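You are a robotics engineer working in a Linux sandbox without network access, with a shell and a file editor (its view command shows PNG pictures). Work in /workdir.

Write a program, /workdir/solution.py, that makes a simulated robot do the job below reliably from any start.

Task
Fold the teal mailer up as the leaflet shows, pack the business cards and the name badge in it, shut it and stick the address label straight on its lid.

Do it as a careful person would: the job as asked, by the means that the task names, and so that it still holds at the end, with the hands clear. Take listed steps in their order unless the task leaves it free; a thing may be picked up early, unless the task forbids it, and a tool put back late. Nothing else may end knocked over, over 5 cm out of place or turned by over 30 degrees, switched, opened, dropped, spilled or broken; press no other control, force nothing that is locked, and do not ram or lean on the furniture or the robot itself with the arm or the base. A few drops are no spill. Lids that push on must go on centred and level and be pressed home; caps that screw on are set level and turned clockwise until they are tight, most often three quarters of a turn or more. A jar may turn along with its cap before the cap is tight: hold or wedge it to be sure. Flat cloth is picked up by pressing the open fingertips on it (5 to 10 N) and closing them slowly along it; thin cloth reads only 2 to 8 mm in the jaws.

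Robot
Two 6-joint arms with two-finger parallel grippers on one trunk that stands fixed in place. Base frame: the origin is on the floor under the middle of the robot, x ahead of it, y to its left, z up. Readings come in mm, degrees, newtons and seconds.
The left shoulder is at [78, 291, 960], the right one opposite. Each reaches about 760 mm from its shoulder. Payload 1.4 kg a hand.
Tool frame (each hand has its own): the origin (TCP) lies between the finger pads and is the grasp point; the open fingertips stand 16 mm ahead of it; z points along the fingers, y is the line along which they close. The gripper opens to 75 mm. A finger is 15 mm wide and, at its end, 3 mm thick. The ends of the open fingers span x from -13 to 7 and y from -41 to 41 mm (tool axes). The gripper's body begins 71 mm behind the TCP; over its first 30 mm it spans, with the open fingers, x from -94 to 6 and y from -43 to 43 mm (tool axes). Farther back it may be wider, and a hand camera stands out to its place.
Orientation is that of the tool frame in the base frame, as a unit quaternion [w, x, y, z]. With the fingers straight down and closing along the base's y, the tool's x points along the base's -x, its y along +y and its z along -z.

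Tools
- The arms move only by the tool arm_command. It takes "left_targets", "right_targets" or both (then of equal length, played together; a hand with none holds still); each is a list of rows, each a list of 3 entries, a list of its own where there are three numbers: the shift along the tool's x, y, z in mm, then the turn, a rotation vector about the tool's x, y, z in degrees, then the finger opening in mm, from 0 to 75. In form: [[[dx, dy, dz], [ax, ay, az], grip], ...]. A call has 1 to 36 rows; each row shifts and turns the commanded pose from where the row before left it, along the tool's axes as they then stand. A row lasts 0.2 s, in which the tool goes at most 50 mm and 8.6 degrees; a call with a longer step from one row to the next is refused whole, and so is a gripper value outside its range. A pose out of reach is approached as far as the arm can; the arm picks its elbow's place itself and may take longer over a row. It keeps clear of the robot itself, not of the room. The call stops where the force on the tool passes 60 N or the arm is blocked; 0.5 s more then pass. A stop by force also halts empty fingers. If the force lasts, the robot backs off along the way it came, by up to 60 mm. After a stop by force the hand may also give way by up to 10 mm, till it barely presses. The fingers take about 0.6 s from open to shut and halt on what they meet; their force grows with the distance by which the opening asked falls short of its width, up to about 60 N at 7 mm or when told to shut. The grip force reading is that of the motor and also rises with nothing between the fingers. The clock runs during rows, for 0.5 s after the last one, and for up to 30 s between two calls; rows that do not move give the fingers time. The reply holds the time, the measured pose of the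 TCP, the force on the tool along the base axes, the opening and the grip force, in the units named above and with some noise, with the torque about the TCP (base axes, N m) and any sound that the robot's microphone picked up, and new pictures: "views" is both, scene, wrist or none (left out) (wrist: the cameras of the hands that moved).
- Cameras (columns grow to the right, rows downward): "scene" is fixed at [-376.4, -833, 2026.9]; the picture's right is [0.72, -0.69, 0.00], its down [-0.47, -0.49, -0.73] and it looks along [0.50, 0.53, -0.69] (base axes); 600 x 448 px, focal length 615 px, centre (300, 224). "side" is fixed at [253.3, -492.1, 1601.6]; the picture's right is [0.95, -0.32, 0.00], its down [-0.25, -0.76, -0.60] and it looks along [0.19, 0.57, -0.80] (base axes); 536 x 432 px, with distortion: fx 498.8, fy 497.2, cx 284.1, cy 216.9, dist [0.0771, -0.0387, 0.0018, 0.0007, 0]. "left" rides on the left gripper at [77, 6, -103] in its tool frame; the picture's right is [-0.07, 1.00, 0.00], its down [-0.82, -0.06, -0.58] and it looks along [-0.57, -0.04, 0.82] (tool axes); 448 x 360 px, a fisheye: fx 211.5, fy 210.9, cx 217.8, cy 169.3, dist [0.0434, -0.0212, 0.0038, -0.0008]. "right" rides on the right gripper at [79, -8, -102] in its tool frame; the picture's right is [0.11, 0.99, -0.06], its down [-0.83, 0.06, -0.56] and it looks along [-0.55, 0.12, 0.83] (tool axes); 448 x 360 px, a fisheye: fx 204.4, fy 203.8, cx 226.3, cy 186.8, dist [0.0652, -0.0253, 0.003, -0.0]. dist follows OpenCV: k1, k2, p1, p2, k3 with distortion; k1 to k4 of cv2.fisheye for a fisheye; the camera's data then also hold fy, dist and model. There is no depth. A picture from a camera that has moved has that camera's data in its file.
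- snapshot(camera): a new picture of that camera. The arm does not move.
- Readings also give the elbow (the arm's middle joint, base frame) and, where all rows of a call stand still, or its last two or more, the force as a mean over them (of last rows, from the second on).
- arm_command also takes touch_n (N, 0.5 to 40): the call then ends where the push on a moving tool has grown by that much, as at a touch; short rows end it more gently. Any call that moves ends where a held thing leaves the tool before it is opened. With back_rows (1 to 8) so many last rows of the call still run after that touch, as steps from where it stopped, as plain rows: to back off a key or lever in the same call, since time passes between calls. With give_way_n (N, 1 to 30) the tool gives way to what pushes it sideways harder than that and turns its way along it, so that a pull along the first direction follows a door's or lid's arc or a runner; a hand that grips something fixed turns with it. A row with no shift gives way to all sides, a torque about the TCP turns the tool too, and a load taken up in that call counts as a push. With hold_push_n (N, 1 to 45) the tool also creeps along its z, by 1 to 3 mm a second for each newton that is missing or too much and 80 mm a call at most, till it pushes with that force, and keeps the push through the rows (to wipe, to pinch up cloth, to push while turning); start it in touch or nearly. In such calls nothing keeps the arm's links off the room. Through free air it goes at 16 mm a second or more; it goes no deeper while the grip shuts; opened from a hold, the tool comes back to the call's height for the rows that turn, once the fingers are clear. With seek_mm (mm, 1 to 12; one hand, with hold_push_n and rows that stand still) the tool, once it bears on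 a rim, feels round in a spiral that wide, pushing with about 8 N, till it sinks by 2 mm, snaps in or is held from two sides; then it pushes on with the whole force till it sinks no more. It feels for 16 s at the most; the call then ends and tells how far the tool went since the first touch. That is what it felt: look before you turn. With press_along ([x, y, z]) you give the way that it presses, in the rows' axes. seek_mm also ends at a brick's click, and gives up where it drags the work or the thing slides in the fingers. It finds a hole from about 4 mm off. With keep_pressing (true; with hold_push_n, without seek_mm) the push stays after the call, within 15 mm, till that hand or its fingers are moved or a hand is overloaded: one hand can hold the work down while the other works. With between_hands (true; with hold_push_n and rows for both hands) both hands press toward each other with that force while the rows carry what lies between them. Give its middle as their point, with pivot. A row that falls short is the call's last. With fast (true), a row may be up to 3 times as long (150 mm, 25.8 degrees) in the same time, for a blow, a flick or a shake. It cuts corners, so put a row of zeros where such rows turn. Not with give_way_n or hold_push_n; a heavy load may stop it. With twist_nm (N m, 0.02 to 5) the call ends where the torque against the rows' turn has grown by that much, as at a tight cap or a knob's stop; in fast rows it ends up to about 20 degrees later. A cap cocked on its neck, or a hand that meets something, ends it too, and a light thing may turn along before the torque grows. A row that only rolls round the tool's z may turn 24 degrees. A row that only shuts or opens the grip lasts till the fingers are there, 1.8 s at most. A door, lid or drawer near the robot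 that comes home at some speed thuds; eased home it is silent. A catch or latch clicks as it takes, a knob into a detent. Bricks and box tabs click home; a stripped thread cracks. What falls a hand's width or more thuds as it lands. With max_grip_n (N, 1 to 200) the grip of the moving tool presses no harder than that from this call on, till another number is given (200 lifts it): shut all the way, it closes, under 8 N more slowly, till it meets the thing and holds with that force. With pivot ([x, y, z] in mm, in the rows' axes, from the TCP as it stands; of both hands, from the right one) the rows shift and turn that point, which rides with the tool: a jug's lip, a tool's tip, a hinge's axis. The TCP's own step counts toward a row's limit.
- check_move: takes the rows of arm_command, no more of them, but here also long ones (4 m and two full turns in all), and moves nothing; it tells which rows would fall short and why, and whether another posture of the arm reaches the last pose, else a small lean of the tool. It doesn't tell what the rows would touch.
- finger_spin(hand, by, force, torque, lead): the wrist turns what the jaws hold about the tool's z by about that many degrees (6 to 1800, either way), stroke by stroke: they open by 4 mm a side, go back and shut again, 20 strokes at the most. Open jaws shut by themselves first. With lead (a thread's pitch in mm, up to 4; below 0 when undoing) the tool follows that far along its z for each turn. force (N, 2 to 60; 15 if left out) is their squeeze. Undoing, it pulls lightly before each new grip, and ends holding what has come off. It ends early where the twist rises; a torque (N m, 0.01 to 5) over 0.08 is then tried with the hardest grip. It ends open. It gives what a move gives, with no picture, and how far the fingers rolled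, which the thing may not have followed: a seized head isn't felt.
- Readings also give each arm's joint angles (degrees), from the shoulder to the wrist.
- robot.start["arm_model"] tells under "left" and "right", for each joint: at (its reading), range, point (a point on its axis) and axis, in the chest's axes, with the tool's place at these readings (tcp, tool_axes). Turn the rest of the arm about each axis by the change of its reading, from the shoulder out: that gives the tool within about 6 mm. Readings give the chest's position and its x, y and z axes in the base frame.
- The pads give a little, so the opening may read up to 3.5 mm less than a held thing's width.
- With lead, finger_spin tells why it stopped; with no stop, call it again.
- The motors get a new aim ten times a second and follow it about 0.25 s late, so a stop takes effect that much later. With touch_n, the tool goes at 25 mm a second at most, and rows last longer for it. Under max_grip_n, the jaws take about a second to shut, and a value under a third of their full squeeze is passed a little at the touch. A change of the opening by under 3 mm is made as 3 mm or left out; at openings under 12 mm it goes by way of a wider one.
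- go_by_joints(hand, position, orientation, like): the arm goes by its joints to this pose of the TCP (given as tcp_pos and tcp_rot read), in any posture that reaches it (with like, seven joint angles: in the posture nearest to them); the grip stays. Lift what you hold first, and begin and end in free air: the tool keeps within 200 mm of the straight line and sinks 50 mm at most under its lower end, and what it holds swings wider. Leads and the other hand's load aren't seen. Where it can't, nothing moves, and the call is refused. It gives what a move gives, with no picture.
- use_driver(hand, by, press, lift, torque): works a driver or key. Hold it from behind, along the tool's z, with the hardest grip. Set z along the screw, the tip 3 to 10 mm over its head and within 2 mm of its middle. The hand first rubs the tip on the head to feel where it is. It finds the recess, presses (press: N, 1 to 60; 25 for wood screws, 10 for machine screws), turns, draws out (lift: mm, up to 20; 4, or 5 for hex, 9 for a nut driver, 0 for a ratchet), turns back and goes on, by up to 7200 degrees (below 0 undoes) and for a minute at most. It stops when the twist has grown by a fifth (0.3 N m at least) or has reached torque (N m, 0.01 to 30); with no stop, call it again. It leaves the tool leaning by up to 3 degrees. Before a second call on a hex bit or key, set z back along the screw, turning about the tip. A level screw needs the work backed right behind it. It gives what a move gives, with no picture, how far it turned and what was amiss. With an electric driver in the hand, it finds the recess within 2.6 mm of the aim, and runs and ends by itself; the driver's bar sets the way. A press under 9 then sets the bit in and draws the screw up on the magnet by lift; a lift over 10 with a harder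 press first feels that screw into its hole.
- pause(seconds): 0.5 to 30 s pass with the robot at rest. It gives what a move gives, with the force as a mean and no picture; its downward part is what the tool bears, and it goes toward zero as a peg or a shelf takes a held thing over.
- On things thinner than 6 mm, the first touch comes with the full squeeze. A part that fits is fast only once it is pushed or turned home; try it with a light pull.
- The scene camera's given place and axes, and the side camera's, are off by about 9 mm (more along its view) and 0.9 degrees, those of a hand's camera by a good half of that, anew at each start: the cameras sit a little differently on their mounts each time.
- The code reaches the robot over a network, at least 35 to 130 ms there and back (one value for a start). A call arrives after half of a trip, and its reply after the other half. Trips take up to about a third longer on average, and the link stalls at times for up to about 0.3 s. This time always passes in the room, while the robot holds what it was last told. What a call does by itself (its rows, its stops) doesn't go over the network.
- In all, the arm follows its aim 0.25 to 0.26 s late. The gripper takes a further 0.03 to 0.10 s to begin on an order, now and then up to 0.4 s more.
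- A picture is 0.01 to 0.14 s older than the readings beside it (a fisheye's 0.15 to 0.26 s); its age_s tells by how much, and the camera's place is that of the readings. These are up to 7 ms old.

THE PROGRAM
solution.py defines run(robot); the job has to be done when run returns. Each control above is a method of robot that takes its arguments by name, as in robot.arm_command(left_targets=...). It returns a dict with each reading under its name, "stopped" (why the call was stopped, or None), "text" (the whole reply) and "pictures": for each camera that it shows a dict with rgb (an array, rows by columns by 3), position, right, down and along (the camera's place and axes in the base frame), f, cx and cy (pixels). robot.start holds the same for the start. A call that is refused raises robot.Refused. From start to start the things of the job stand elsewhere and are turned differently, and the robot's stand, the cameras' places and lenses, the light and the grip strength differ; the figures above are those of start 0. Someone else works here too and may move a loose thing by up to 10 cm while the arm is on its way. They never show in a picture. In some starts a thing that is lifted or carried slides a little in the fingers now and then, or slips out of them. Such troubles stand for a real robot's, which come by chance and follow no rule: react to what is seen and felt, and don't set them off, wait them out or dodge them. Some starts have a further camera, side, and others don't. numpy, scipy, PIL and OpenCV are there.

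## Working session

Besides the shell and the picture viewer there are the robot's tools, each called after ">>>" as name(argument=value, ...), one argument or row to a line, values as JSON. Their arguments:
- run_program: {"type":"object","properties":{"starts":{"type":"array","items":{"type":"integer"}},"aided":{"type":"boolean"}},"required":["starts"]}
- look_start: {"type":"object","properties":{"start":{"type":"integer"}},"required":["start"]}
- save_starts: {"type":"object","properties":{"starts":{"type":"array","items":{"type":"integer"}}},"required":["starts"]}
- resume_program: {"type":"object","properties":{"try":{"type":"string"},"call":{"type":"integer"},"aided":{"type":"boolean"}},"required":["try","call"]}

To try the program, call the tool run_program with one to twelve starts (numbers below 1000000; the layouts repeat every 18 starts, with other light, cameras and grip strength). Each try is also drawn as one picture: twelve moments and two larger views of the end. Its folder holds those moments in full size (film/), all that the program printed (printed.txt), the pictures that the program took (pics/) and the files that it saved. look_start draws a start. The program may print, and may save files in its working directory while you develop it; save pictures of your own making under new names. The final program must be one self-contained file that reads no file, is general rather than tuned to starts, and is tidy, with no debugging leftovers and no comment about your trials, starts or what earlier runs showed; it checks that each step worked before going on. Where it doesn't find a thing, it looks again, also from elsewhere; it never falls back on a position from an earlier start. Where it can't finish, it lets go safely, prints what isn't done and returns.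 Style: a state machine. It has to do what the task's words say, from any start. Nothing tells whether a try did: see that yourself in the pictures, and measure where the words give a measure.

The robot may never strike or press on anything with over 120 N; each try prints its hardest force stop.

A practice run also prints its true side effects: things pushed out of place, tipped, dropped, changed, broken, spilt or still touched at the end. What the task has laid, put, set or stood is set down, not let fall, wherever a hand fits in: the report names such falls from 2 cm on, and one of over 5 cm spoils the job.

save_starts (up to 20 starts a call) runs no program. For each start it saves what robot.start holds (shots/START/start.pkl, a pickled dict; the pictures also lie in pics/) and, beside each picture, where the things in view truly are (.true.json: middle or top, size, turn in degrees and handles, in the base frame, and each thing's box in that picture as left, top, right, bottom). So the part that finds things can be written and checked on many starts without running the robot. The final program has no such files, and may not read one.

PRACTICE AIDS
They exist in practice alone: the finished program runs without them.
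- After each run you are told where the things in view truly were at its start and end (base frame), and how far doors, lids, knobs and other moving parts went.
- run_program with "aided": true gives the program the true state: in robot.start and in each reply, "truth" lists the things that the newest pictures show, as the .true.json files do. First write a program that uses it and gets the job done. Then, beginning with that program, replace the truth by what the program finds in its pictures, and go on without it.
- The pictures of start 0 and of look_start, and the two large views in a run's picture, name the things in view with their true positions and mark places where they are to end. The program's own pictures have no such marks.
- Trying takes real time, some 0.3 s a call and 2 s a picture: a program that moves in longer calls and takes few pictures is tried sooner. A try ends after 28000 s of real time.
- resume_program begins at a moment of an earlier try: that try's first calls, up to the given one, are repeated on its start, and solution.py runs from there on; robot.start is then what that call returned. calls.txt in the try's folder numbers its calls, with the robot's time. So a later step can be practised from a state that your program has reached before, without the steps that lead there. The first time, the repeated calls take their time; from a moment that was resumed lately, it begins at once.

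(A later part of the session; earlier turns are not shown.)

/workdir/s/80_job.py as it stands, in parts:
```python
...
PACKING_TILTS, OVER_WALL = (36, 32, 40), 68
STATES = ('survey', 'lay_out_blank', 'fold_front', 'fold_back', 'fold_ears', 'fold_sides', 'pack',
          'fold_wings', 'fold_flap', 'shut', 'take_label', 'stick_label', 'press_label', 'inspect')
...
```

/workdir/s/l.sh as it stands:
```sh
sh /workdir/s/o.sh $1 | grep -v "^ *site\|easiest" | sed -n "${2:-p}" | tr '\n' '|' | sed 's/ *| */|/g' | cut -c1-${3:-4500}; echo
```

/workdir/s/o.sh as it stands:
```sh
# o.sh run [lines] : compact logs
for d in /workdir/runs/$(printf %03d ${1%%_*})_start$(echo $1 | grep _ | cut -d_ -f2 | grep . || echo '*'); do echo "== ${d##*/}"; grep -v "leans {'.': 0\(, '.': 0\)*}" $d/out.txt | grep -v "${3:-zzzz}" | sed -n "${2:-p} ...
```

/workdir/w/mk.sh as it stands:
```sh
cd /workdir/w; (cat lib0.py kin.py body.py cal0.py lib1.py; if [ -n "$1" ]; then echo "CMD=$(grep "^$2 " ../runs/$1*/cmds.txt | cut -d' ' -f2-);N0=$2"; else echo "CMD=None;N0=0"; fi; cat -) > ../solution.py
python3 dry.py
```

>>> run_program(
  starts=[16,13,10,0],
  aided=true,
)

```text
start 16: the program ran to its end; ended at 261 s after 152 calls; force stops 0; side effects: post cards is still touched; picture: runs/086_start16/film.png
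truly, at the start (base frame, mm): teal mailer middle [382.0, -102.0, 749.0], turned -94.0 degrees; business cards middle [408.0, -388.0, 757.0], turned -72.0 degrees; teal mailer inside top [386.0, -102.0, 750.0], turned -94.0 degrees; name badge middle [514.0, -302.0, 756.0], turned -98.0 degrees; address label middle [452.0, 235.0, 823.0], turned -63.0 degrees; teal mailer left front ear middle [309.0, 27.0, 749.0], turned to -0.0 degrees (shut 90.0, open 0.0); teal mailer right wall top middle [370.0, -262.0, 749.0], turned to 0.0 degrees (shut 90.0, open 0.0); teal mailer right inner wall middle [368.0, -293.0, 749.0], turned to 0.0 degrees (shut 90.0, open 0.0); teal mailer right front ear middle [291.0, -218.0, 749.0], turned to -0.0 degrees (shut 90.0, open 0.0); teal mailer right outer wall middle [373.0, -231.0, 749.0], turned to 0.0 degrees (shut 90.0, open 0.0); teal mailer front wall middle [299.0, -95.0, 749.0], turned to 0.0 degrees (shut 90.0, open 0.0); teal mailer left outer wall middle [392.0, 28.0, 749.0], turned to 0.0 degrees (shut 90.0, open 0.0); teal mailer left wall top middle [394.0, 59.0, 749.0], turned to 0.0 degrees (shut 90.0, open 0.0); teal mailer right back ear middle [456.0, -230.0, 749.0], turned to 0.0 degrees (shut 90.0, open 0.0); teal mailer left inner wall middle [397.0, 90.0, 749.0], turned to 0.0 degrees (shut 90.0, open 0.0); teal mailer left back ear middle [474.0, 14.0, 749.0], turned to 0.0 degrees (shut 90.0, open 0.0)
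truly, at the end (base frame, mm): teal mailer middle [382.0, -102.0, 749.0], turned -94.0 degrees; business cards middle [407.0, -387.0, 802.0], turned -72.0 degrees; teal mailer inside top [386.0, -102.0, 750.0], turned -94.0 degrees; name badge middle [514.0, -302.0, 756.0], turned -98.0 degrees; address label middle [452.0, 235.0, 823.0], turned -63.0 degrees; teal mailer right inner wall middle [368.0, -293.0, 749.0], turned to 0.0 degrees (shut 90.0, open 0.0); teal mailer right wall top middle [370.0, -262.0, 749.0], turned to 0.0 degrees (shut 90.0, open 0.0); teal mailer right outer wall middle [373.0, -231.0, 749.0], turned to 0.0 degrees (shut 90.0, open 0.0); teal mailer right back ear middle [456.0, -230.0, 749.0], turned to 0.0 degrees (shut 90.0, open 0.0); teal mailer right front ear middle [291.0, -218.0, 749.0], turned to -0.0 degrees (shut 90.0, open 0.0); teal mailer right lid wing middle [542.0, -228.0, 749.0], turned to 0.0 degrees (shut 90.0, open 0.0); name slat middle [387.0, -595.0, 766.0], turned -95.0 degrees; slat holder middle [407.0, -597.0, 755.0], turned -95.0 degrees; name slat middle [427.0, -598.0, 766.0], turned -95.0 degrees; name slat middle [347.0, -591.0, 766.0], turned -95.0 degrees; name slat middle [467.0, -602.0, 766.0], turned -95.0 degrees
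truly, parts that move: teal mailer left front ear turns from 90 (shut) to 0 (open) degrees: -0 at the start, -0 to -0 on the way, -0 at the end; teal mailer right wall top turns from 90 (shut) to 0 (open) degrees: 0 at the start, 0 to 0 on the way, 0 at the end; teal mailer right inner wall turns from 90 (shut) to 0 (open) degrees: 0 at the start, 0 to 0 on the way, 0 at the end; teal mailer right front ear turns from 90 (shut) to 0 (open) degrees: -0 at the start, -0 to -0 on the way, -0 at the end; teal mailer right outer wall turns from 90 (shut) to 0 (open) degrees: 0 at the start, 0 to 0 on the way, 0 at the end; teal mailer front wall turns from 90 (shut) to 0 (open) degrees: 0 at the start, 0 to 0 on the way, 0 at the end; teal mailer left outer wall turns from 90 (shut) to 0 (open) degrees: 0 at the start, 0 to 0 on the way, 0 at the end; teal mailer left wall top turns from 90 (shut) to 0 (open) degrees: 0 at the start, 0 to 0 on the way, 0 at the end

start 13: the program ran to its end; ended at 330 s after 187 calls; force stops 0; side effects: post badge is still touched; picture: runs/086_start13/film.png
truly, at the start (base frame, mm): teal mailer middle [425.0, 39.0, 751.0], turned 134.0 degrees; business cards middle [621.0, -413.0, 759.0], turned 14.0 degrees; teal mailer inside top [422.0, 36.0, 752.0], turned 134.0 degrees; name badge middle [422.0, -337.0, 758.0], turned -51.0 degrees; address label middle [456.0, 261.0, 825.0], turned -99.0 degrees; name slat middle [386.0, -547.0, 766.0], turned -88.0 degrees; name slat middle [420.0, -529.0, 766.0], turned -88.0 degrees; name slat middle [456.0, -544.0, 766.0], turned -88.0 degrees; teal mailer right inner wall middle [292.0, 178.0, 751.0], turned to 0.0 degrees (shut 90.0, open 0.0); label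 feeder middle [500.0, 254.0, 788.0], turned -99.0 degrees; slat holder middle [474.0, -543.0, 757.0], turned -88.0 degrees; name slat middle [491.0, -543.0, 766.0], turned -88.0 degrees; teal mailer right front ear middle [400.0, 185.0, 751.0], turned to -0.0 degrees (shut 90.0, open 0.0); teal mailer right wall top middle [314.0, 156.0, 751.0], turned to 0.0 degrees (shut 90.0, open 0.0); teal mailer right outer wall middle [335.0, 133.0, 751.0], turned to 0.0 degrees (shut 90.0, open 0.0); name slat middle [527.0, -541.0, 766.0], turned -88.0 degrees
truly, at the end (base frame, mm): teal mailer middle [421.0, -45.0, 751.0], turned 169.0 degrees; business cards middle [621.0, -413.0, 759.0], turned 14.0 degrees; teal mailer inside top [421.0, -49.0, 752.0], turned 169.0 degrees; name badge middle [437.0, -365.0, 802.0], turned -74.0 degrees; address label middle [456.0, 261.0, 825.0], turned -99.0 degrees; teal mailer tuck flap middle [376.0, -288.0, 751.0], turned to -0.0 degrees (shut 90.0, open 0.0); teal mailer left lid wing middle [502.0, -232.0, 751.0], turned to 0.1 degrees (shut 90.0, open 0.0); teal mailer lid middle [391.0, -209.0, 751.0], turned to 0.0 degrees (shut 90.0, open 0.0); name slat middle [420.0, -529.0, 766.0], turned -88.0 degrees; name slat middle [456.0, -544.0, 766.0], turned -88.0 degrees; slat holder middle [474.0, -543.0, 757.0], turned -88.0 degrees; name slat middle [491.0, -543.0, 766.0], turned -88.0 degrees; name slat middle [386.0, -547.0, 766.0], turned -88.0 degrees; name slat middle [527.0, -541.0, 766.0], turned -88.0 degrees; name slat middle [562.0, -540.0, 766.0], turned -88.0 degrees; teal mailer left back ear middle [527.0, -149.0, 751.0], turned to 0.1 degrees (shut 90.0, open 0.0)
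truly, parts that move: teal mailer right inner wall turns from 90 (shut) to 0 (open) degrees: 0 at the start, 0 to 0 on the way, 0 at the end; teal mailer right front ear turns from 90 (shut) to 0 (open) degrees: -0 at the start, -0 to 0.2 on the way, 0 at the end; teal mailer right wall top turns from 90 (shut) to 0 (open) degrees: 0 at the start, 0 to 0.3 on the way, -0 at the end; teal mailer right outer wall turns from 90 (shut) to 0 (open) degrees: 0 at the start, 0 to 0 on the way, -0 at the end; teal mailer left lid wing turns from 90 (shut) to 0 (open) degrees: 0 at the start, 0 to 0.1 on the way, 0.1 at the end; teal mailer tuck flap turns from 90 (shut) to 0 (open) degrees: -0 at the start, -0 to -0 on the way, -0 at the end; teal mailer front wall turns from 90 (shut) to 0 (open) degrees: 0 at the start, 0 to 0 on the way, 0 at the end; teal mailer right back ear turns from 90 (shut) to 0 (open) degrees: 0 at the start, 0 to 0 on the way, 0 at the end

start 10: the program ran to its end; ended at 274 s after 155 calls; force stops 0; side effects: post cards is still touched; picture: runs/086_start10/film.png
truly, at the start (base frame, mm): teal mailer middle [409.0, 124.0, 760.0], turned -37.0 degrees; business cards middle [565.0, -170.0, 769.0], turned 87.0 degrees; teal mailer inside top [411.0, 127.0, 761.0], turned -37.0 degrees; name badge middle [459.0, -226.0, 767.0], turned -128.0 degrees; address label middle [327.0, 411.0, 835.0], turned -78.0 degrees; teal mailer front wall middle [359.0, 56.0, 760.0], turned to 0.0 degrees (shut 90.0, open 0.0); teal mailer left front ear middle [262.0, 130.0, 760.0], turned to -0.0 degrees (shut 90.0, open 0.0); teal mailer left outer wall middle [305.0, 201.0, 760.0], turned to 0.0 degrees (shut 90.0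, open 0.0); teal mailer left wall top middle [279.0, 220.0, 760.0], turned to 0.0 degrees (shut 90.0, open 0.0); teal mailer left inner wall middle [255.0, 238.0, 760.0], turned to 0.0 degrees (shut 90.0, open 0.0); teal mailer left back ear middle [360.0, 263.0, 760.0], turned to 0.0 degrees (shut 90.0, open 0.0); teal mailer right front ear middle [458.0, -16.0, 760.0], turned to -0.0 degrees (shut 90.0, open 0.0); teal mailer back wall middle [459.0, 191.0, 760.0], turned to -0.0 degrees (shut 90.0, open 0.0); teal mailer left lid wing middle [418.0, 327.0, 760.0], turned to 0.0 degrees (shut 90.0, open 0.0); teal mailer right outer wall middle [513.0, 46.0, 760.0], turned to 0.0 degrees (shut 90.0, open 0.0); teal mailer lid middle [508.0, 258.0, 760.0], turned to -0.0 degrees (shut 90.0, open 0.0)
truly, at the end (base frame, mm): teal mailer middle [409.0, 124.0, 760.0], turned -37.0 degrees; business cards middle [563.0, -171.0, 810.0], turned 87.0 degrees; teal mailer inside top [411.0, 127.0, 761.0], turned -37.0 degrees; name badge middle [459.0, -226.0, 767.0], turned -128.0 degrees; address label middle [327.0, 411.0, 835.0], turned -78.0 degrees; teal mailer right inner wall middle [563.0, 9.0, 760.0], turned to 0.0 degrees (shut 90.0, open 0.0); teal mailer right front ear middle [458.0, -16.0, 760.0], turned to -0.0 degrees (shut 90.0, open 0.0); teal mailer right wall top middle [539.0, 27.0, 760.0], turned to 0.0 degrees (shut 90.0, open 0.0); teal mailer right outer wall middle [513.0, 46.0, 760.0], turned to 0.0 degrees (shut 90.0, open 0.0); label feeder middle [370.0, 421.0, 797.0], turned -78.0 degrees; name slat middle [581.0, -441.0, 776.0], turned -86.0 degrees; name slat middle [544.0, -443.0, 776.0], turned -86.0 degrees; name slat middle [508.0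, -446.0, 776.0], turned -86.0 degrees; slat holder middle [489.0, -447.0, 766.0], turned -86.0 degrees; name slat middle [471.0, -448.0, 776.0], turned -86.0 degrees; teal mailer right back ear middle [557.0, 117.0, 760.0], turned to 0.0 degrees (shut 90.0, open 0.0)
truly, parts that move: teal mailer front wall turns from 90 (shut) to 0 (open) degrees: 0 at the start, 0 to 0 on the way, 0 at the end; teal mailer left front ear turns from 90 (shut) to 0 (open) degrees: -0 at the start, -0 to -0 on the way, -0 at the end; teal mailer left outer wall turns from 90 (shut) to 0 (open) degrees: 0 at the start, 0 to 0 on the way, 0 at the end; teal mailer left wall top turns from 90 (shut) to 0 (open) degrees: 0 at the start, 0 to 0 on the way, 0 at the end; teal mailer left inner wall turns from 90 (shut) to 0 (open) degrees: 0 at the start, 0 to 0 on the way, 0 at the end; teal mailer left back ear turns from 90 (shut) to 0 (open) degrees: 0 at the start, 0 to 0 on the way, 0 at the end; teal mailer right front ear turns from 90 (shut) to 0 (open) degrees: -0 at the start, -0 to -0 on the way, -0 at the end; teal mailer back wall turns from 90 (shut) to 0 (open) degrees: -0 at the start, -0 to -0 on the way, -0 at the end

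start 0: the program ran to its end; ended at 257 s after 153 calls; force stops 0; side effects: post cards is still touched; picture: runs/086_start0/film.png
truly, at the start (base frame, mm): teal mailer middle [529.0, 61.0, 751.0], turned 86.0 degrees; business cards middle [401.0, -236.0, 759.0], turned -143.0 degrees; teal mailer inside top [525.0, 62.0, 752.0], turned 86.0 degrees; name badge middle [709.0, -113.0, 758.0], turned -91.0 degrees; address label middle [389.0, 375.0, 825.0], turned -94.0 degrees; teal mailer left lid wing middle [354.0, -42.0, 751.0], turned to 0.0 degrees (shut 90.0, open 0.0); teal mailer tuck flap middle [283.0, 76.0, 751.0], turned to -0.0 degrees (shut 90.0, open 0.0); teal mailer right lid wing middle [368.0, 186.0, 751.0], turned to 0.0 degrees (shut 90.0, open 0.0); teal mailer lid middle [363.0, 72.0, 751.0], turned to -0.0 degrees (shut 90.0, open 0.0); teal mailer left back ear middle [439.0, -56.0, 751.0], turned to 0.0 degrees (shut 90.0, open 0.0); teal mailer right back ear middle [454.0, 189.0, 751.0], turned to 0.0 degrees (shut 90.0, open 0.0); teal mailer back wall middle [445.0, 67.0, 751.0], turned to -0.0 degrees (shut 90.0, open 0.0); teal mailer left outer wall middle [521.0, -68.0, 751.0], turned to -0.0 degrees (shut 90.0, open 0.0); teal mailer left wall top middle [519.0, -100.0, 751.0], turned to 0.0 degrees (shut 90.0, open 0.0); teal mailer left inner wall middle [517.0, -130.0, 751.0], turned to 0.0 degrees (shut 90.0, open 0.0); label feeder middle [433.0, 372.0, 787.0], turned -94.0 degrees
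truly, at the end (base frame, mm): teal mailer middle [529.0, 61.0, 751.0], turned 86.0 degrees; business cards middle [399.0, -235.0, 805.0], turned -143.0 degrees; teal mailer inside top [525.0, 62.0, 752.0], turned 86.0 degrees; name badge middle [709.0, -113.0, 758.0], turned -91.0 degrees; address label middle [389.0, 375.0, 825.0], turned -94.0 degrees; teal mailer left inner wall middle [517.0, -130.0, 751.0], turned to 0.0 degrees (shut 90.0, open 0.0); teal mailer left wall top middle [519.0, -100.0, 751.0], turned to 0.0 degrees (shut 90.0, open 0.0); teal mailer left back ear middle [439.0, -56.0, 751.0], turned to 0.0 degrees (shut 90.0, open 0.0); name slat middle [422.0, -433.0, 767.0], turned -90.0 degrees; teal mailer left lid wing middle [354.0, -42.0, 751.0], turned to 0.0 degrees (shut 90.0, open 0.0); name slat middle [459.0, -432.0, 767.0], turned -90.0 degrees; teal mailer left outer wall middle [521.0, -68.0, 751.0], turned to -0.0 degrees (shut 90.0, open 0.0); name slat middle [497.0, -432.0, 767.0], turned -90.0 degrees; slat holder middle [516.0, -432.0, 757.0], turned -90.0 degrees; name slat middle [535.0, -432.0, 767.0], turned -90.0 degrees; name slat middle [573.0, -432.0, 767.0], turned -90.0 degrees
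truly, parts that move: teal mailer left lid wing turns from 90 (shut) to 0 (open) degrees: 0 at the start, 0 to 0 on the way, 0 at the end; teal mailer tuck flap turns from 90 (shut) to 0 (open) degrees: -0 at the start, -0 to -0 on the way, -0 at the end; teal mailer right lid wing turns from 90 (shut) to 0 (open) degrees: 0 at the start, 0 to 0 on the way, 0 at the end; teal mailer lid turns from 90 (shut) to 0 (open) degrees: -0 at the start, -0 to -0 on the way, -0 at the end; teal mailer left back ear turns from 90 (shut) to 0 (open) degrees: 0 at the start, 0 to 0 on the way, 0 at the end; teal mailer right back ear turns from 90 (shut) to 0 (open) degrees: 0 at the start, 0 to 0 on the way, 0 at the end; teal mailer back wall turns from 90 (shut) to 0 (open) degrees: -0 at the start, -0 to -0 on the way, -0 at the end; teal mailer left outer wall turns from 90 (shut) to 0 (open) degrees: -0 at the start, -0 to -0 on the way, -0 at the end
```

```bash
cd /workdir/s && for s in 16 13 10 0; do sh l.sh 86_$s '3,$p' 3300 | sed 's/ t[0-9]* / /g;s/fold_//g;s/lay_out_blank/lay/g'; done
```

```text
 M 387,-96,748/-94 edge [291.3 387.3 746.6] -4.5|#144 lay|Traceback (most recent call last):|File "solution.py", line 2044, in make_room|self.set_aside(item.name, spheres)|File "solution.py", line 2095, in set_aside|self.lay_aside(spheres)|File "solution.py", line 2111, in lay_aside|LOG('aside', name, spots[costs.argmin()], costs.min(), room[costs.argmin()])|NameError: name 'name' is not defined||#152 real 185 cpu 25|

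 M 425,40,753/134 edge [235.9 414.6 751.6] 2.3|#145 lay|T 441,19,753/142|#158 lay|~#166 name badge [ 428 -347 758] -58 0|~#167 name badge [ 441 -365 758] -75 0|T 421,-45,753/169|T 421,-45,753/169|#178 lay|Traceback (most recent call last):|File "solution.py", line 2044, in make_room|self.set_aside(item.name, spheres)|File "solution.py", line 2095, in set_aside|self.lay_aside(spheres)|File "solution.py", line 2111, in lay_aside|LOG('aside', name, spots[costs.argmin()], costs.min(), room[costs.argmin()])|NameError: name 'name' is not defined||#187 real 255 cpu 31|

 M 410,126,762/-36 edge [225.5 502 760.9] 4.0|#146 lay|Traceback (most recent call last):|File "solution.py", line 2044, in make_room|self.set_aside(item.name, spheres)|File "solution.py", line 2095, in set_aside|self.lay_aside(spheres)|File "solution.py", line 2111, in lay_aside|LOG('aside', name, spots[costs.argmin()], costs.min(), room[costs.argmin()])|NameError: name 'name' is not defined||#155 real 198 cpu 25|

 M 528,59,752/86 edge [309.7 527.4 750.5] 0.2|#144 lay|Traceback (most recent call last):|File "solution.py", line 2044, in make_room|self.set_aside(item.name, spheres)|File "solution.py", line 2095, in set_aside|self.lay_aside(spheres)|File "solution.py", line 2111, in lay_aside|LOG('aside', name, spots[costs.argmin()], costs.min(), room[costs.argmin()])|NameError: name 'name' is not defined||#153 real 192 cpu 26|
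```

```bash
cd /workdir/s && ls && cat mk.sh && wc -l *.py && cat 80_job.py
```

```text
10_head.py
20_arm.py
30_mailer.py
40_vision.py
42_things.py
45_calib.py
50_bench.py
52_map.py
60_motion.py
65_eyes.py
70_moves.py
72_handling.py
74_worker.py
76_shove.py
80_job.py
a.py
chk.py
dev.py
dry.py
ed.py
l.sh
mk.sh
mkdata.py
mock.py
o.sh
off.py
offd.py
sh.py
tk.py
tr.py
tv.py
x.py
x.txt
# mk.sh "python settings" [rundir call]...
cd /workdir/s; cat [0-9]*.py dev.py > ../solution.py; echo "$1" >> ../solution.py; shift
while [ -n "$1" ]; do python3 -c "
import pickle,glob
S=pickle.load(open(glob.glob('/workdir/runs/$1')[0]+'/states.pkl','rb'))[0];print('RESUME +=',[[s for s in S if s[1]==$2][0]])" >> ../solution.py; shift 2; done
python3 -m pyflakes ../solution.py 2>/dev/null | grep -v "redefinition\|imported but" | head; python3 -c "import ast;ast.parse(open('/workdir/solution.py').read())"
   139 10_head.py
   110 20_arm.py
   131 30_mailer.py
   293 40_vision.py
   101 42_things.py
    57 45_calib.py
    51 50_bench.py
    41 52_map.py
   284 60_motion.py
   164 65_eyes.py
   262 70_moves.py
    71 72_handling.py
    89 74_worker.py
   112 76_shove.py
   417 80_job.py
     7 a.py
    25 chk.py
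   117 dev.py
    25 dry.py
     8 ed.py
    12 mkdata.py
    47 mock.py
    47 off.py
    25 offd.py
    15 sh.py
    13 tk.py
    10 tr.py
     7 tv.py
     9 x.py
  2689 total
# ---------------------------------------------------------------------------- the state machine

SITES = np.array(list(itertools.product(np.arange(335, 486, 15.0), np.arange(-240, 241, 24.0), np.arange(-114, -65, 8.0))))
OVERHANG = 21           # of the front wall over the bench's edge, for the first fold
LABEL_SEATS = shift(15, 0, WALL + CARD) @ turn(Z, np.array([90, -90]))
PACKING_TILTS, OVER_WALL = (36, 32, 40), 68
STATES = ('survey', 'lay_out_blank', 'fold_front', 'fold_back', 'fold_ears', 'fold_sides', 'pack',
          'fold_wings', 'fold_flap', 'shut', 'take_label', 'stick_label', 'press_label', 'inspect')
PATIENCE = 14           # visits that one state may have


class Job:
    """Each state is a method that does a part of the job, or sees it done, and names the next state."""

    def __init__(self, robot):
        self.bench = Bench()
        self.hands = Hands(robot, self.bench)
        self.eyes, self.worker = Eyes(self.hands), Worker(self.hands)
        self.slider = Slider(self.worker)
        self.state, self.visits, self.shaken = 'survey', Counter(), False
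        self.peaks, self.locked, self.packed = {}, set(), set()
        self.label_grip = self.label_home = None

    @property
    def mailer(self):
        return self.bench.mailer

    def run(self):
        while self.state != 'done':
            self.visits[self.state] += 1
            if self.visits[self.state] > PATIENCE:
                self.give_up()
                return
            self.advance()

    def advance(self):
        try:
            if self.shaken:
                self.recover()
            self.state = getattr(self, self.state)()
        except Setback as setback:
            print(f'{self.state}: {setback}')
            self.shaken = True

    def recover(self):
        """Frees the hands after a setback and looks at the mailer anew."""
        self.free_hands()
        if self.mailer:
            self.eyes.watch(PANEL)
        if self.hands[RIGHT].load:
            self.lay_aside(self.swept_by(self.mailer.pose[None]))
        self.shaken = False

    def give_up(self):
        print('Not done:', ', '.join(STATES[STATES.index(self.state):]).replace('_', ' '))
        for step in (self.recover, self.return_label, lambda: self.hands.park(LEFT), lambda: self.hands.park(RIGHT)):
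            try:
                step()
            except Setback as setback:
                print(f'letting go: {setback}')

    def free_hands(self):
        if self.hands[RIGHT].has_lost_item():
            item, self.hands[RIGHT].load = self.hands[RIGHT].held(), None
            self.eyes.note(item._replace(pose=shift(*place(item.pose)[:2], self.bench.height + item.size[Z])))
        for hand in sorted(HANDS, key=lambda hand: -place(self.hands[hand].pose)[Z]):
            if self.hands[hand].load is None:
                self.worker.withdraw(hand)

    # ---- choosing where to work

    def loose_items(self):
        return [self.bench.things[name] for name in ITEMS if name not in self.packed]

    def site_costs(self, sites):
        """How poor these places are for the mailer as it is, whatever is to be done there."""
        points = carry(sites, self.mailer.moved(np.eye(4)).edges()[0][::5])
        gaps = self.bench.distance(points, (MAILER,) + ITEMS).min(1)
        crowding = sum(distance_to_block(points, *item.block()).min(1) < 15 for item in self.loose_items())
        return 3 * np.maximum(15 - gaps, 0) + 8 * crowding

    def best_site(self, scripts, sites, fits_here, leans=LEANS):
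        """The best pose for the mailer (None: where it is) and the best of the scripts to play there."""
        x, y = place(sites)[:, X], place(sites)[:, Y]
        costs = self.site_costs(sites)
        liking = 0.06 * np.abs(x - 395) + 0.025 * np.abs(y) + 0.12 * np.abs(yaw_of(sites) + 90 - 0.6 * atan(y, x))
        few = np.argsort(costs + liking)[:90:2]
        sites, costs = sites[few], costs[few] + 10 + 0.5 * liking[few]
        if fits_here:
            sites, costs = np.concatenate([sites, self.mailer.pose[None]]), np.r_[costs, 0]
        totals = np.array([costs + self.worker.judge_at_mailer(script, sites, leans)[0] + 2 * rank for rank, script in enumerate(scripts)])
        choice, site = np.unravel_index(totals.argmin(), totals.shape)
        LOG('site', choice, place(sites[site]), yaw_of(sites[site]), totals.min(), totals[:, -1] if fits_here else '')
        return None if fits_here and site == len(sites) - 1 else sites[site], choice

    def bring_mailer(self, scripts, leans=LEANS):
        """Takes the mailer to where one of the scripts can be played, and tells which."""
        def supported(poses):
            floor = carry(poses, [(x, -HALF_DEPTH, 0) for x in (-HALF_WIDTH, HALF_WIDTH)])
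            return self.bench.inset(floor).min(-1)

        sites = shift(SITES[:, 0], SITES[:, 1], place(self.mailer.pose)[Z]) @ turn(Z, SITES[:, 2])
        site, choice = self.best_site(scripts, sites[supported(sites) > 10], supported(self.mailer.pose) > 0, leans)
        if site is not None:
            self.carry_mailer(site)
        return choice

    def work_on_mailer(self, scripts, later=()):
        return self.perform(scripts[self.bring_mailer([script + list(later) for script in scripts])], later)

    def perform(self, script, later=(), path=None, leans=LEANS):
        """Makes room for a script and for the mailer's path, and plays the script; gives the hands' leans."""
        frame = self.mailer.pose
        leans = self.worker.judge_at_mailer(script + list(later), frame, leans)[1]
        sweeps = self.worker.sweeps(script, frame, leans)
        self.make_room(np.vstack(list(sweeps.values()) + ([] if path is None else [self.swept_by(path)])))
        for hand in sweeps:
            self.hands.make_way(hand, frame @ key_ways(script, hand)[0])
        LOG('leans', leans)
        self.worker.play(script, frame, leans)
        return leans

    def swept_by(self, path):
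        points = carry(path, self.mailer.moved(np.eye(4)).edges()[0][::4]).reshape(-1, 3)
        return np.c_[points, np.full(len(points), 4)]

    def carry_mailer(self, site):
        here = self.mailer.pose
        scripts = [carry_script(hand, self.mailer, inv(here) @ site) for hand in HANDS]
        script = min(scripts, key=lambda script: self.worker.judge_at_mailer(script, here)[0])
        self.perform(script, path=blend(here, site, np.linspace(0, 1, 8)))
        self.bench.mailer = self.mailer.moved(site)
        self.eyes.watch()

    def make_room(self, spheres):
        """Sets aside the items that lie in the way of these spheres (x, y, z, radius)."""
        for item in self.loose_items():
            if (distance_to_block(spheres[:, :3], *item.block()) - spheres[:, 3]).min() < 10:
                self.set_aside(item.name, spheres)

    # ---- handling the items

    def easiest(self, options, frame, ignoring, limit=20):
        """Of (cost, script, ...) tuples, the one with the least cost and strain, or None."""
        costs = [option[0] + self.worker.judge(option[1], frame, ignoring)[0] for option in options]
        LOG('easiest', np.argmin(costs), min(costs), options[np.argmin(costs)][0])
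        return options[np.argmin(costs)] if min(costs) < limit else None

    def pick_up(self, item, tilts):
        """Picks an item up, if a grip with one of these tilts is in reach; tells whether one was."""
        options = [(rank, pick_script(RIGHT, item, on_item(item, half_turn, tilt)), tilt)
                   for rank, tilt in enumerate(tilts) for half_turn in (0, 180)]
        flat = (MAILER,) if self.mailer['front'] < 20 else ()
        best = self.easiest(options, item.pose, (item.name,) + flat)
        if best is None:
            return False
        _, script, tilt = best
        self.worker.play(script[:1], item.pose)
        self.eyes.confirm(item.name, RIGHT)
        self.hands[RIGHT].squeeze = GENTLE_SQUEEZE
        self.worker.play(script[1:], item.pose)
        self.hands[RIGHT].load = item._replace(pose=inv(on_item(item, 0, tilt)))
        del self.bench.things[item.name]
        return True

    def put_down(self, seat, depth):
        item = self.hands[RIGHT].load
        *lower, leave = put_script(RIGHT, item, inv(item.pose), depth)
        self.worker.play(lower, seat)
        self.hands[RIGHT].load, self.hands[RIGHT].squeeze = None, FULL_SQUEEZE
        self.eyes.note(item._replace(pose=seat))
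        self.worker.play([leave], seat)

    def rake(self, item):
        out = place(item.pose) - SHOULDER[RIGHT]
        options = [(abs(aside) / 5 + tilt / 10, rake_script(RIGHT, item, atan(out[Y], out[X]) - yaw_of(item.pose) + aside, tilt, roll))
                   for aside in (0, -15, 15) for tilt in range(20, 61, 4) for roll in (0, 90, -90)]
        best = self.easiest(options, item.pose, (item.name,), 60)
        if best is None:
            raise Setback(f'the {item.name} cannot be reached')
        self.worker.play(best[1], item.pose)
        self.eyes.note(item._replace(pose=shift(*-90 * unit(out * [1, 1, 0])) @ item.pose))

    def set_aside(self, name, spheres):
        """Lays an item where it is easy to pick up and clear of these spheres."""
        self.hands.park(LEFT)
        for _ in range(4):
            item = self.eyes.find(name, RIGHT)
            if self.pick_up(item, (20, 30, 10, 0, 38, -10, 45)):
                self.lay_aside(spheres)
                return
            self.rake(item)
        raise Setback(f'the {name} cannot be picked up')

    def lay_aside(self, spheres):
        item = self.hands[RIGHT].load
        spots = level_points(np.arange(260, 640, 15.0), np.arange(-620, 60, 15.0), self.bench.height + item.size[Z]).reshape(-1, 3)
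        out = (spots - SHOULDER[RIGHT]) * [1, 1, 0]
        seats = shift(*spots.T) @ turn(Z, atan(out[:, Y], out[:, X]))
        corners = carry(seats, item._replace(pose=np.eye(4)).corners()[1::2])
        low = spheres[spheres[:, Z] - spheres[:, 3] < self.bench.height + 40]
        room = np.min([self.bench.distance(corners).min(1), self.bench.distance(spots) - 25, self.bench.inset(corners).min(1) + 15,
                       [(distance_to_block(low[:, :3], seat, item.size / 2) - low[:, 3]).min() for seat in seats]], 0)
        costs = (0.03 * np.maximum(55 - room, 0) ** 2 + 0.04 * np.abs(norm(out, axis=1) - 430) + 0.04 * np.abs(spots[:, Y] + 440)
                 + self.worker.judge(put_script(RIGHT, item, inv(item.pose), 35), seats, ())[0])
        LOG('aside', name, spots[costs.argmin()], costs.min(), room[costs.argmin()])
        self.put_down(seats[costs.argmin()], 35)

    def is_inside(self, item):
        return (np.abs(place(inv(self.mailer.pose) @ item.pose)[:2]) < (HALF_WIDTH, HALF_DEPTH)).all()

    def return_label(self):
        if self.hands[LEFT].load:
            self.worker.play(sum(lay_script(LEFT, *self.label_grip), []), self.label_home)
            self.hands[LEFT].load = None

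    def lock_side(self, hand, leans):
        """Levers on a rolled side wall till its tabs click, and lets it go; tells whether they did."""
        arm, clicks = self.hands[hand], self.hands.clicks
        for _ in range(4):
            self.worker.play([squeeze_step(hand, min(arm.width + 3.5, 20))], self.mailer.pose, leans)
            if arm.width < 6.8:
                break
        for step in lever_steps(hand):
            home = self.hands.clicks >= clicks + 2
            self.worker.play([step], self.mailer.pose, leans)
            if home:
                break
        self.hands.wait(6)
        slid = place(arm.pose - self.mailer.pose @ astride_side(hand, 98, 29, 0))
        self.bench.mailer = self.mailer.moved(shift(*slid[:2], 0) @ self.mailer.pose)
        self.hands.let_go(hand, 18)
        self.worker.play(leave_side(hand, arm.width), self.mailer.pose, leans)
        return self.hands.clicks > clicks

    def next_peak(self, crease, usual, wanted, most):
        """How far to overbend a crease: as usual at first, then by what the last bend fell short."""
        if crease in self.peaks and self.mailer[crease] > wanted - 30:
            usual = max(usual, self.peaks[crease] + (wanted - self.mailer[crease]) / SPRING)
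        self.peaks[crease] = min(usual, most)
        return self.peaks[crease]

    # ---- the states

    def survey(self):
        self.eyes.survey()
        return 'lay_out_blank'

    def lay_out_blank(self):
        """Slides the blank till its front wall juts out over the bench's edge, and makes the first fold."""
        def overhangs(poses):
            return -self.bench.inset(carry(poses, [(x, -HALF_DEPTH - WALL, 0) for x in (-50, 50)]))

        if self.mailer['front'] > 50:
            return 'fold_front'
        facing_edge = turn(Z, yaw_of(self.bench.corner) - 90)
        sites = shift(400, np.arange(-260, 261, 10.0), place(self.mailer.pose)[Z]) @ facing_edge
        sites = sites @ shift(0, overhangs(sites).mean(1) - OVERHANG, 0)
        scripts = [first_fold_script(hand, self.mailer, tilt) for tilt in (30, 26, 22, 19) for hand in HANDS]
        here = overhangs(self.mailer.pose)
        ready = here.min() > 14 or (self.mailer['front'] > 30 and abs(wrap(yaw_of(self.mailer.pose) + 90)) < 40)
        site, choice = self.best_site(scripts, sites, ready, LEANS[:3])
        if site is None:
            self.perform(scripts[choice], leans=LEANS[:3])
            self.eyes.watch(['front'])
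        else:
            path = self.slider.path(site)
            self.make_room(self.swept_by(path) + [0, 0, 0, 10])
            self.slider.slide(path)
            self.eyes.watch()
        return 'lay_out_blank'

    def fold_front(self):
        if self.mailer['front'] > 84 or self.peaks.get('front') == 165:
            return 'fold_back'
        peak = self.next_peak('front', 149, 89, 165)
        self.work_on_mailer([front_script(hand, self.mailer, peak) for hand in HANDS])
        self.eyes.watch(['front'])
        return 'fold_front'

    def fold_back(self):
        if self.mailer['back'] > 87 or (self.mailer['back'] > 75 and self.peaks.get('back') == 165):
            return 'fold_ears'
        if self.mailer['back'] < 28:
            self.work_on_mailer([lift_lid_script(hand, self.mailer) for hand in (RIGHT, LEFT)])
        else:
            peak = self.next_peak('back', 152, 92, 165)
            self.work_on_mailer([back_script(hand, self.mailer, peak) for hand in (RIGHT, LEFT)])
        self.eyes.watch(['back', 'lid', 'front'])
        return 'fold_back'

    def fold_ears(self):
        for hand in HANDS:
            peaks = {end: self.next_peak(f'{hand} {end} ear', usual, 93, 162) for end, usual in (('back', 154), ('front', 144))
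                     if hand not in self.locked and self.mailer[f'{hand} {end} ear'] < 84}
            if peaks:
                self.work_on_mailer([ears_script(hand, self.mailer, peaks)])
                self.eyes.watch([f'{hand} back ear', f'{hand} front ear'])
                return 'fold_ears'
        self.eyes.fixed.update(name for name in PANEL if name.endswith('ear'))
        return 'fold_sides'

    def fold_sides(self):
        if not self.locked and self.mailer['back'] < 83.5 and self.visits['fold_sides'] % 2:
            self.work_on_mailer([back_script(hand, self.mailer) for hand in (RIGHT, LEFT)])
            self.eyes.watch(['back'])
            return 'fold_sides'
        for hand in (RIGHT, LEFT):
            if hand not in self.locked:
                leans = self.work_on_mailer([side_script(hand, self.mailer)], lever_steps(hand)[:3])
                clicked = self.lock_side(hand, leans)
                self.eyes.watch([f'{hand} {part}' for part in ('outer', 'top', 'inner')])
                if clicked and self.mailer[f'{hand} outer'] > 73:
                    self.locked.add(hand)
                    self.eyes.fixed.update(locked_side(hand))
                    self.bench.mailer = self.mailer.folded(locked_side(hand))
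                return 'fold_sides'
        return 'pack'

    def pack(self):
        for item in self.loose_items():
            seat = seat_in_mailer(item)
            self.bring_mailer([put_script(RIGHT, item, on_item(item, 0, PACKING_TILTS[0]), OVER_WALL, seat)], NO_LEAN)
            self.hands.park(LEFT)
            item = self.eyes.find(item.name, RIGHT)
            if self.is_inside(item):
                self.packed.add(item.name)
                del self.bench.things[item.name]
            elif self.pick_up(item, PACKING_TILTS):
                self.eyes.watch()
                self.hands.park(LEFT)
                self.put_down(self.mailer.pose @ seat, OVER_WALL)
                self.eyes.watch()
            else:
                self.set_aside(item.name, self.swept_by(self.mailer.pose[None]) + [0, 0, 0, 15 * self.visits['pack']])
            return 'pack'
        return 'fold_wings'

    def fold_wings(self):
        for hand in HANDS:
            if self.mailer[f'{hand} wing'] < 92:
                self.work_on_mailer([wing_script(hand, self.mailer, self.next_peak(f'{hand} wing', 174, 98, 195))])
                self.eyes.watch([f'{hand} wing'])
                return 'fold_wings'
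        return 'fold_flap'

    def fold_flap(self):
        if self.mailer['flap'] > 45:
            return 'shut'
        self.work_on_mailer([flap_script(hand, self.mailer, 110) for hand in HANDS])
        self.eyes.watch(['flap'])
        return 'fold_flap'

    def shut(self):
        if self.mailer['lid'] > 70:
            return 'take_label'
        self.work_on_mailer([shut_script(hand, self.mailer) for hand in (RIGHT, LEFT)])
        self.eyes.watch(['lid', 'flap'])
        return 'shut'

    def lay_strains(self, swing, side):
        """How hard it is to lay the label with this grip, from the front and from the back."""
        return self.worker.judge(sum(lay_script(LEFT, swing, side), []), self.mailer.pose @ LABEL_SEATS, (MAILER,))[0]

    def take_label(self):
        self.hands.park(RIGHT)
        label = self.eyes.find(LABEL, LEFT)
        options = []
        for swing, side in itertools.product(range(-75, 76, 15), (1, -1)):
            cost = self.lay_strains(swing, side).min() + 0.25 * abs(swing)
            options += [(cost + 0.4 * (pitch - 30), peel_script(LEFT, swing, pitch, side), swing, side) for pitch in range(30, 56, 5)]
        _, peel, swing, side = self.easiest(options, label.pose, (LABEL,), np.inf)
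        LOG('label', swing, side, self.lay_strains(swing, side), self.worker.judge(peel, label.pose, (LABEL,))[0])
        self.worker.play(peel, label.pose)
        self.hands[LEFT].load = label._replace(pose=inv(on_label(-27, 0, swing, 0, side)))
        self.label_grip, self.label_home = (swing, side), self.bench.things.pop(LABEL).pose
        self.hands.look(LEFT)
        return 'stick_label'

    def stick_label(self):
        if self.hands[LEFT].load is None:
            return 'press_label'
        seat = LABEL_SEATS[self.lay_strains(*self.label_grip).argmin()]
        hover, lay, leave = lay_script(LEFT, *self.label_grip)
        self.worker.play(hover, self.mailer.pose @ seat)
        self.hands.look(LEFT)
        self.eyes.watch()
        self.worker.play(hover + lay, self.mailer.pose @ seat)
        self.eyes.note(self.hands[LEFT].load._replace(pose=self.mailer.pose @ seat))
        self.hands[LEFT].load = None
        high, on = (leaning(RIGHT, *place(seat @ shift(16, 0, z)), 0.9) for z in (35, 1))
        self.worker.play([Step(RIGHT, [Way(high), Way(on), Way(on, force=down(6))], True)], self.mailer.pose)
        self.worker.play(leave, self.mailer.pose @ seat)
        self.worker.play([Step(RIGHT, [Way(on), Way(high)])], self.mailer.pose)
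        return 'press_label'

    def press_label(self):
        self.hands.park(LEFT)
        seat = inv(self.mailer.pose) @ self.eyes.find(LABEL, RIGHT).pose
        for x, y in ((-5, 0), (-28, -16), (-28, 16), (28, 16), (28, -16)):
            self.worker.play(press_steps(RIGHT, *place(seat @ shift(x, y, 0))[:2], 5), self.mailer.pose)
        return 'inspect'

    def inspect(self):
        label = self.eyes.find(LABEL, RIGHT)
        self.eyes.watch(['lid'])
        if self.mailer['lid'] < 80:
            print('Not done: the lid has come open.')
        askew = wrap(yaw_of(label.pose) - yaw_of(self.mailer.pose), 90)
        LOG('askew', askew, place(inv(self.mailer.pose) @ label.pose))
        if abs(askew) > 8:
            print(f'Not done: the label sits {abs(askew):.0f} degrees askew.')
        return 'done'


def run(robot):
    Job(robot).run()
```

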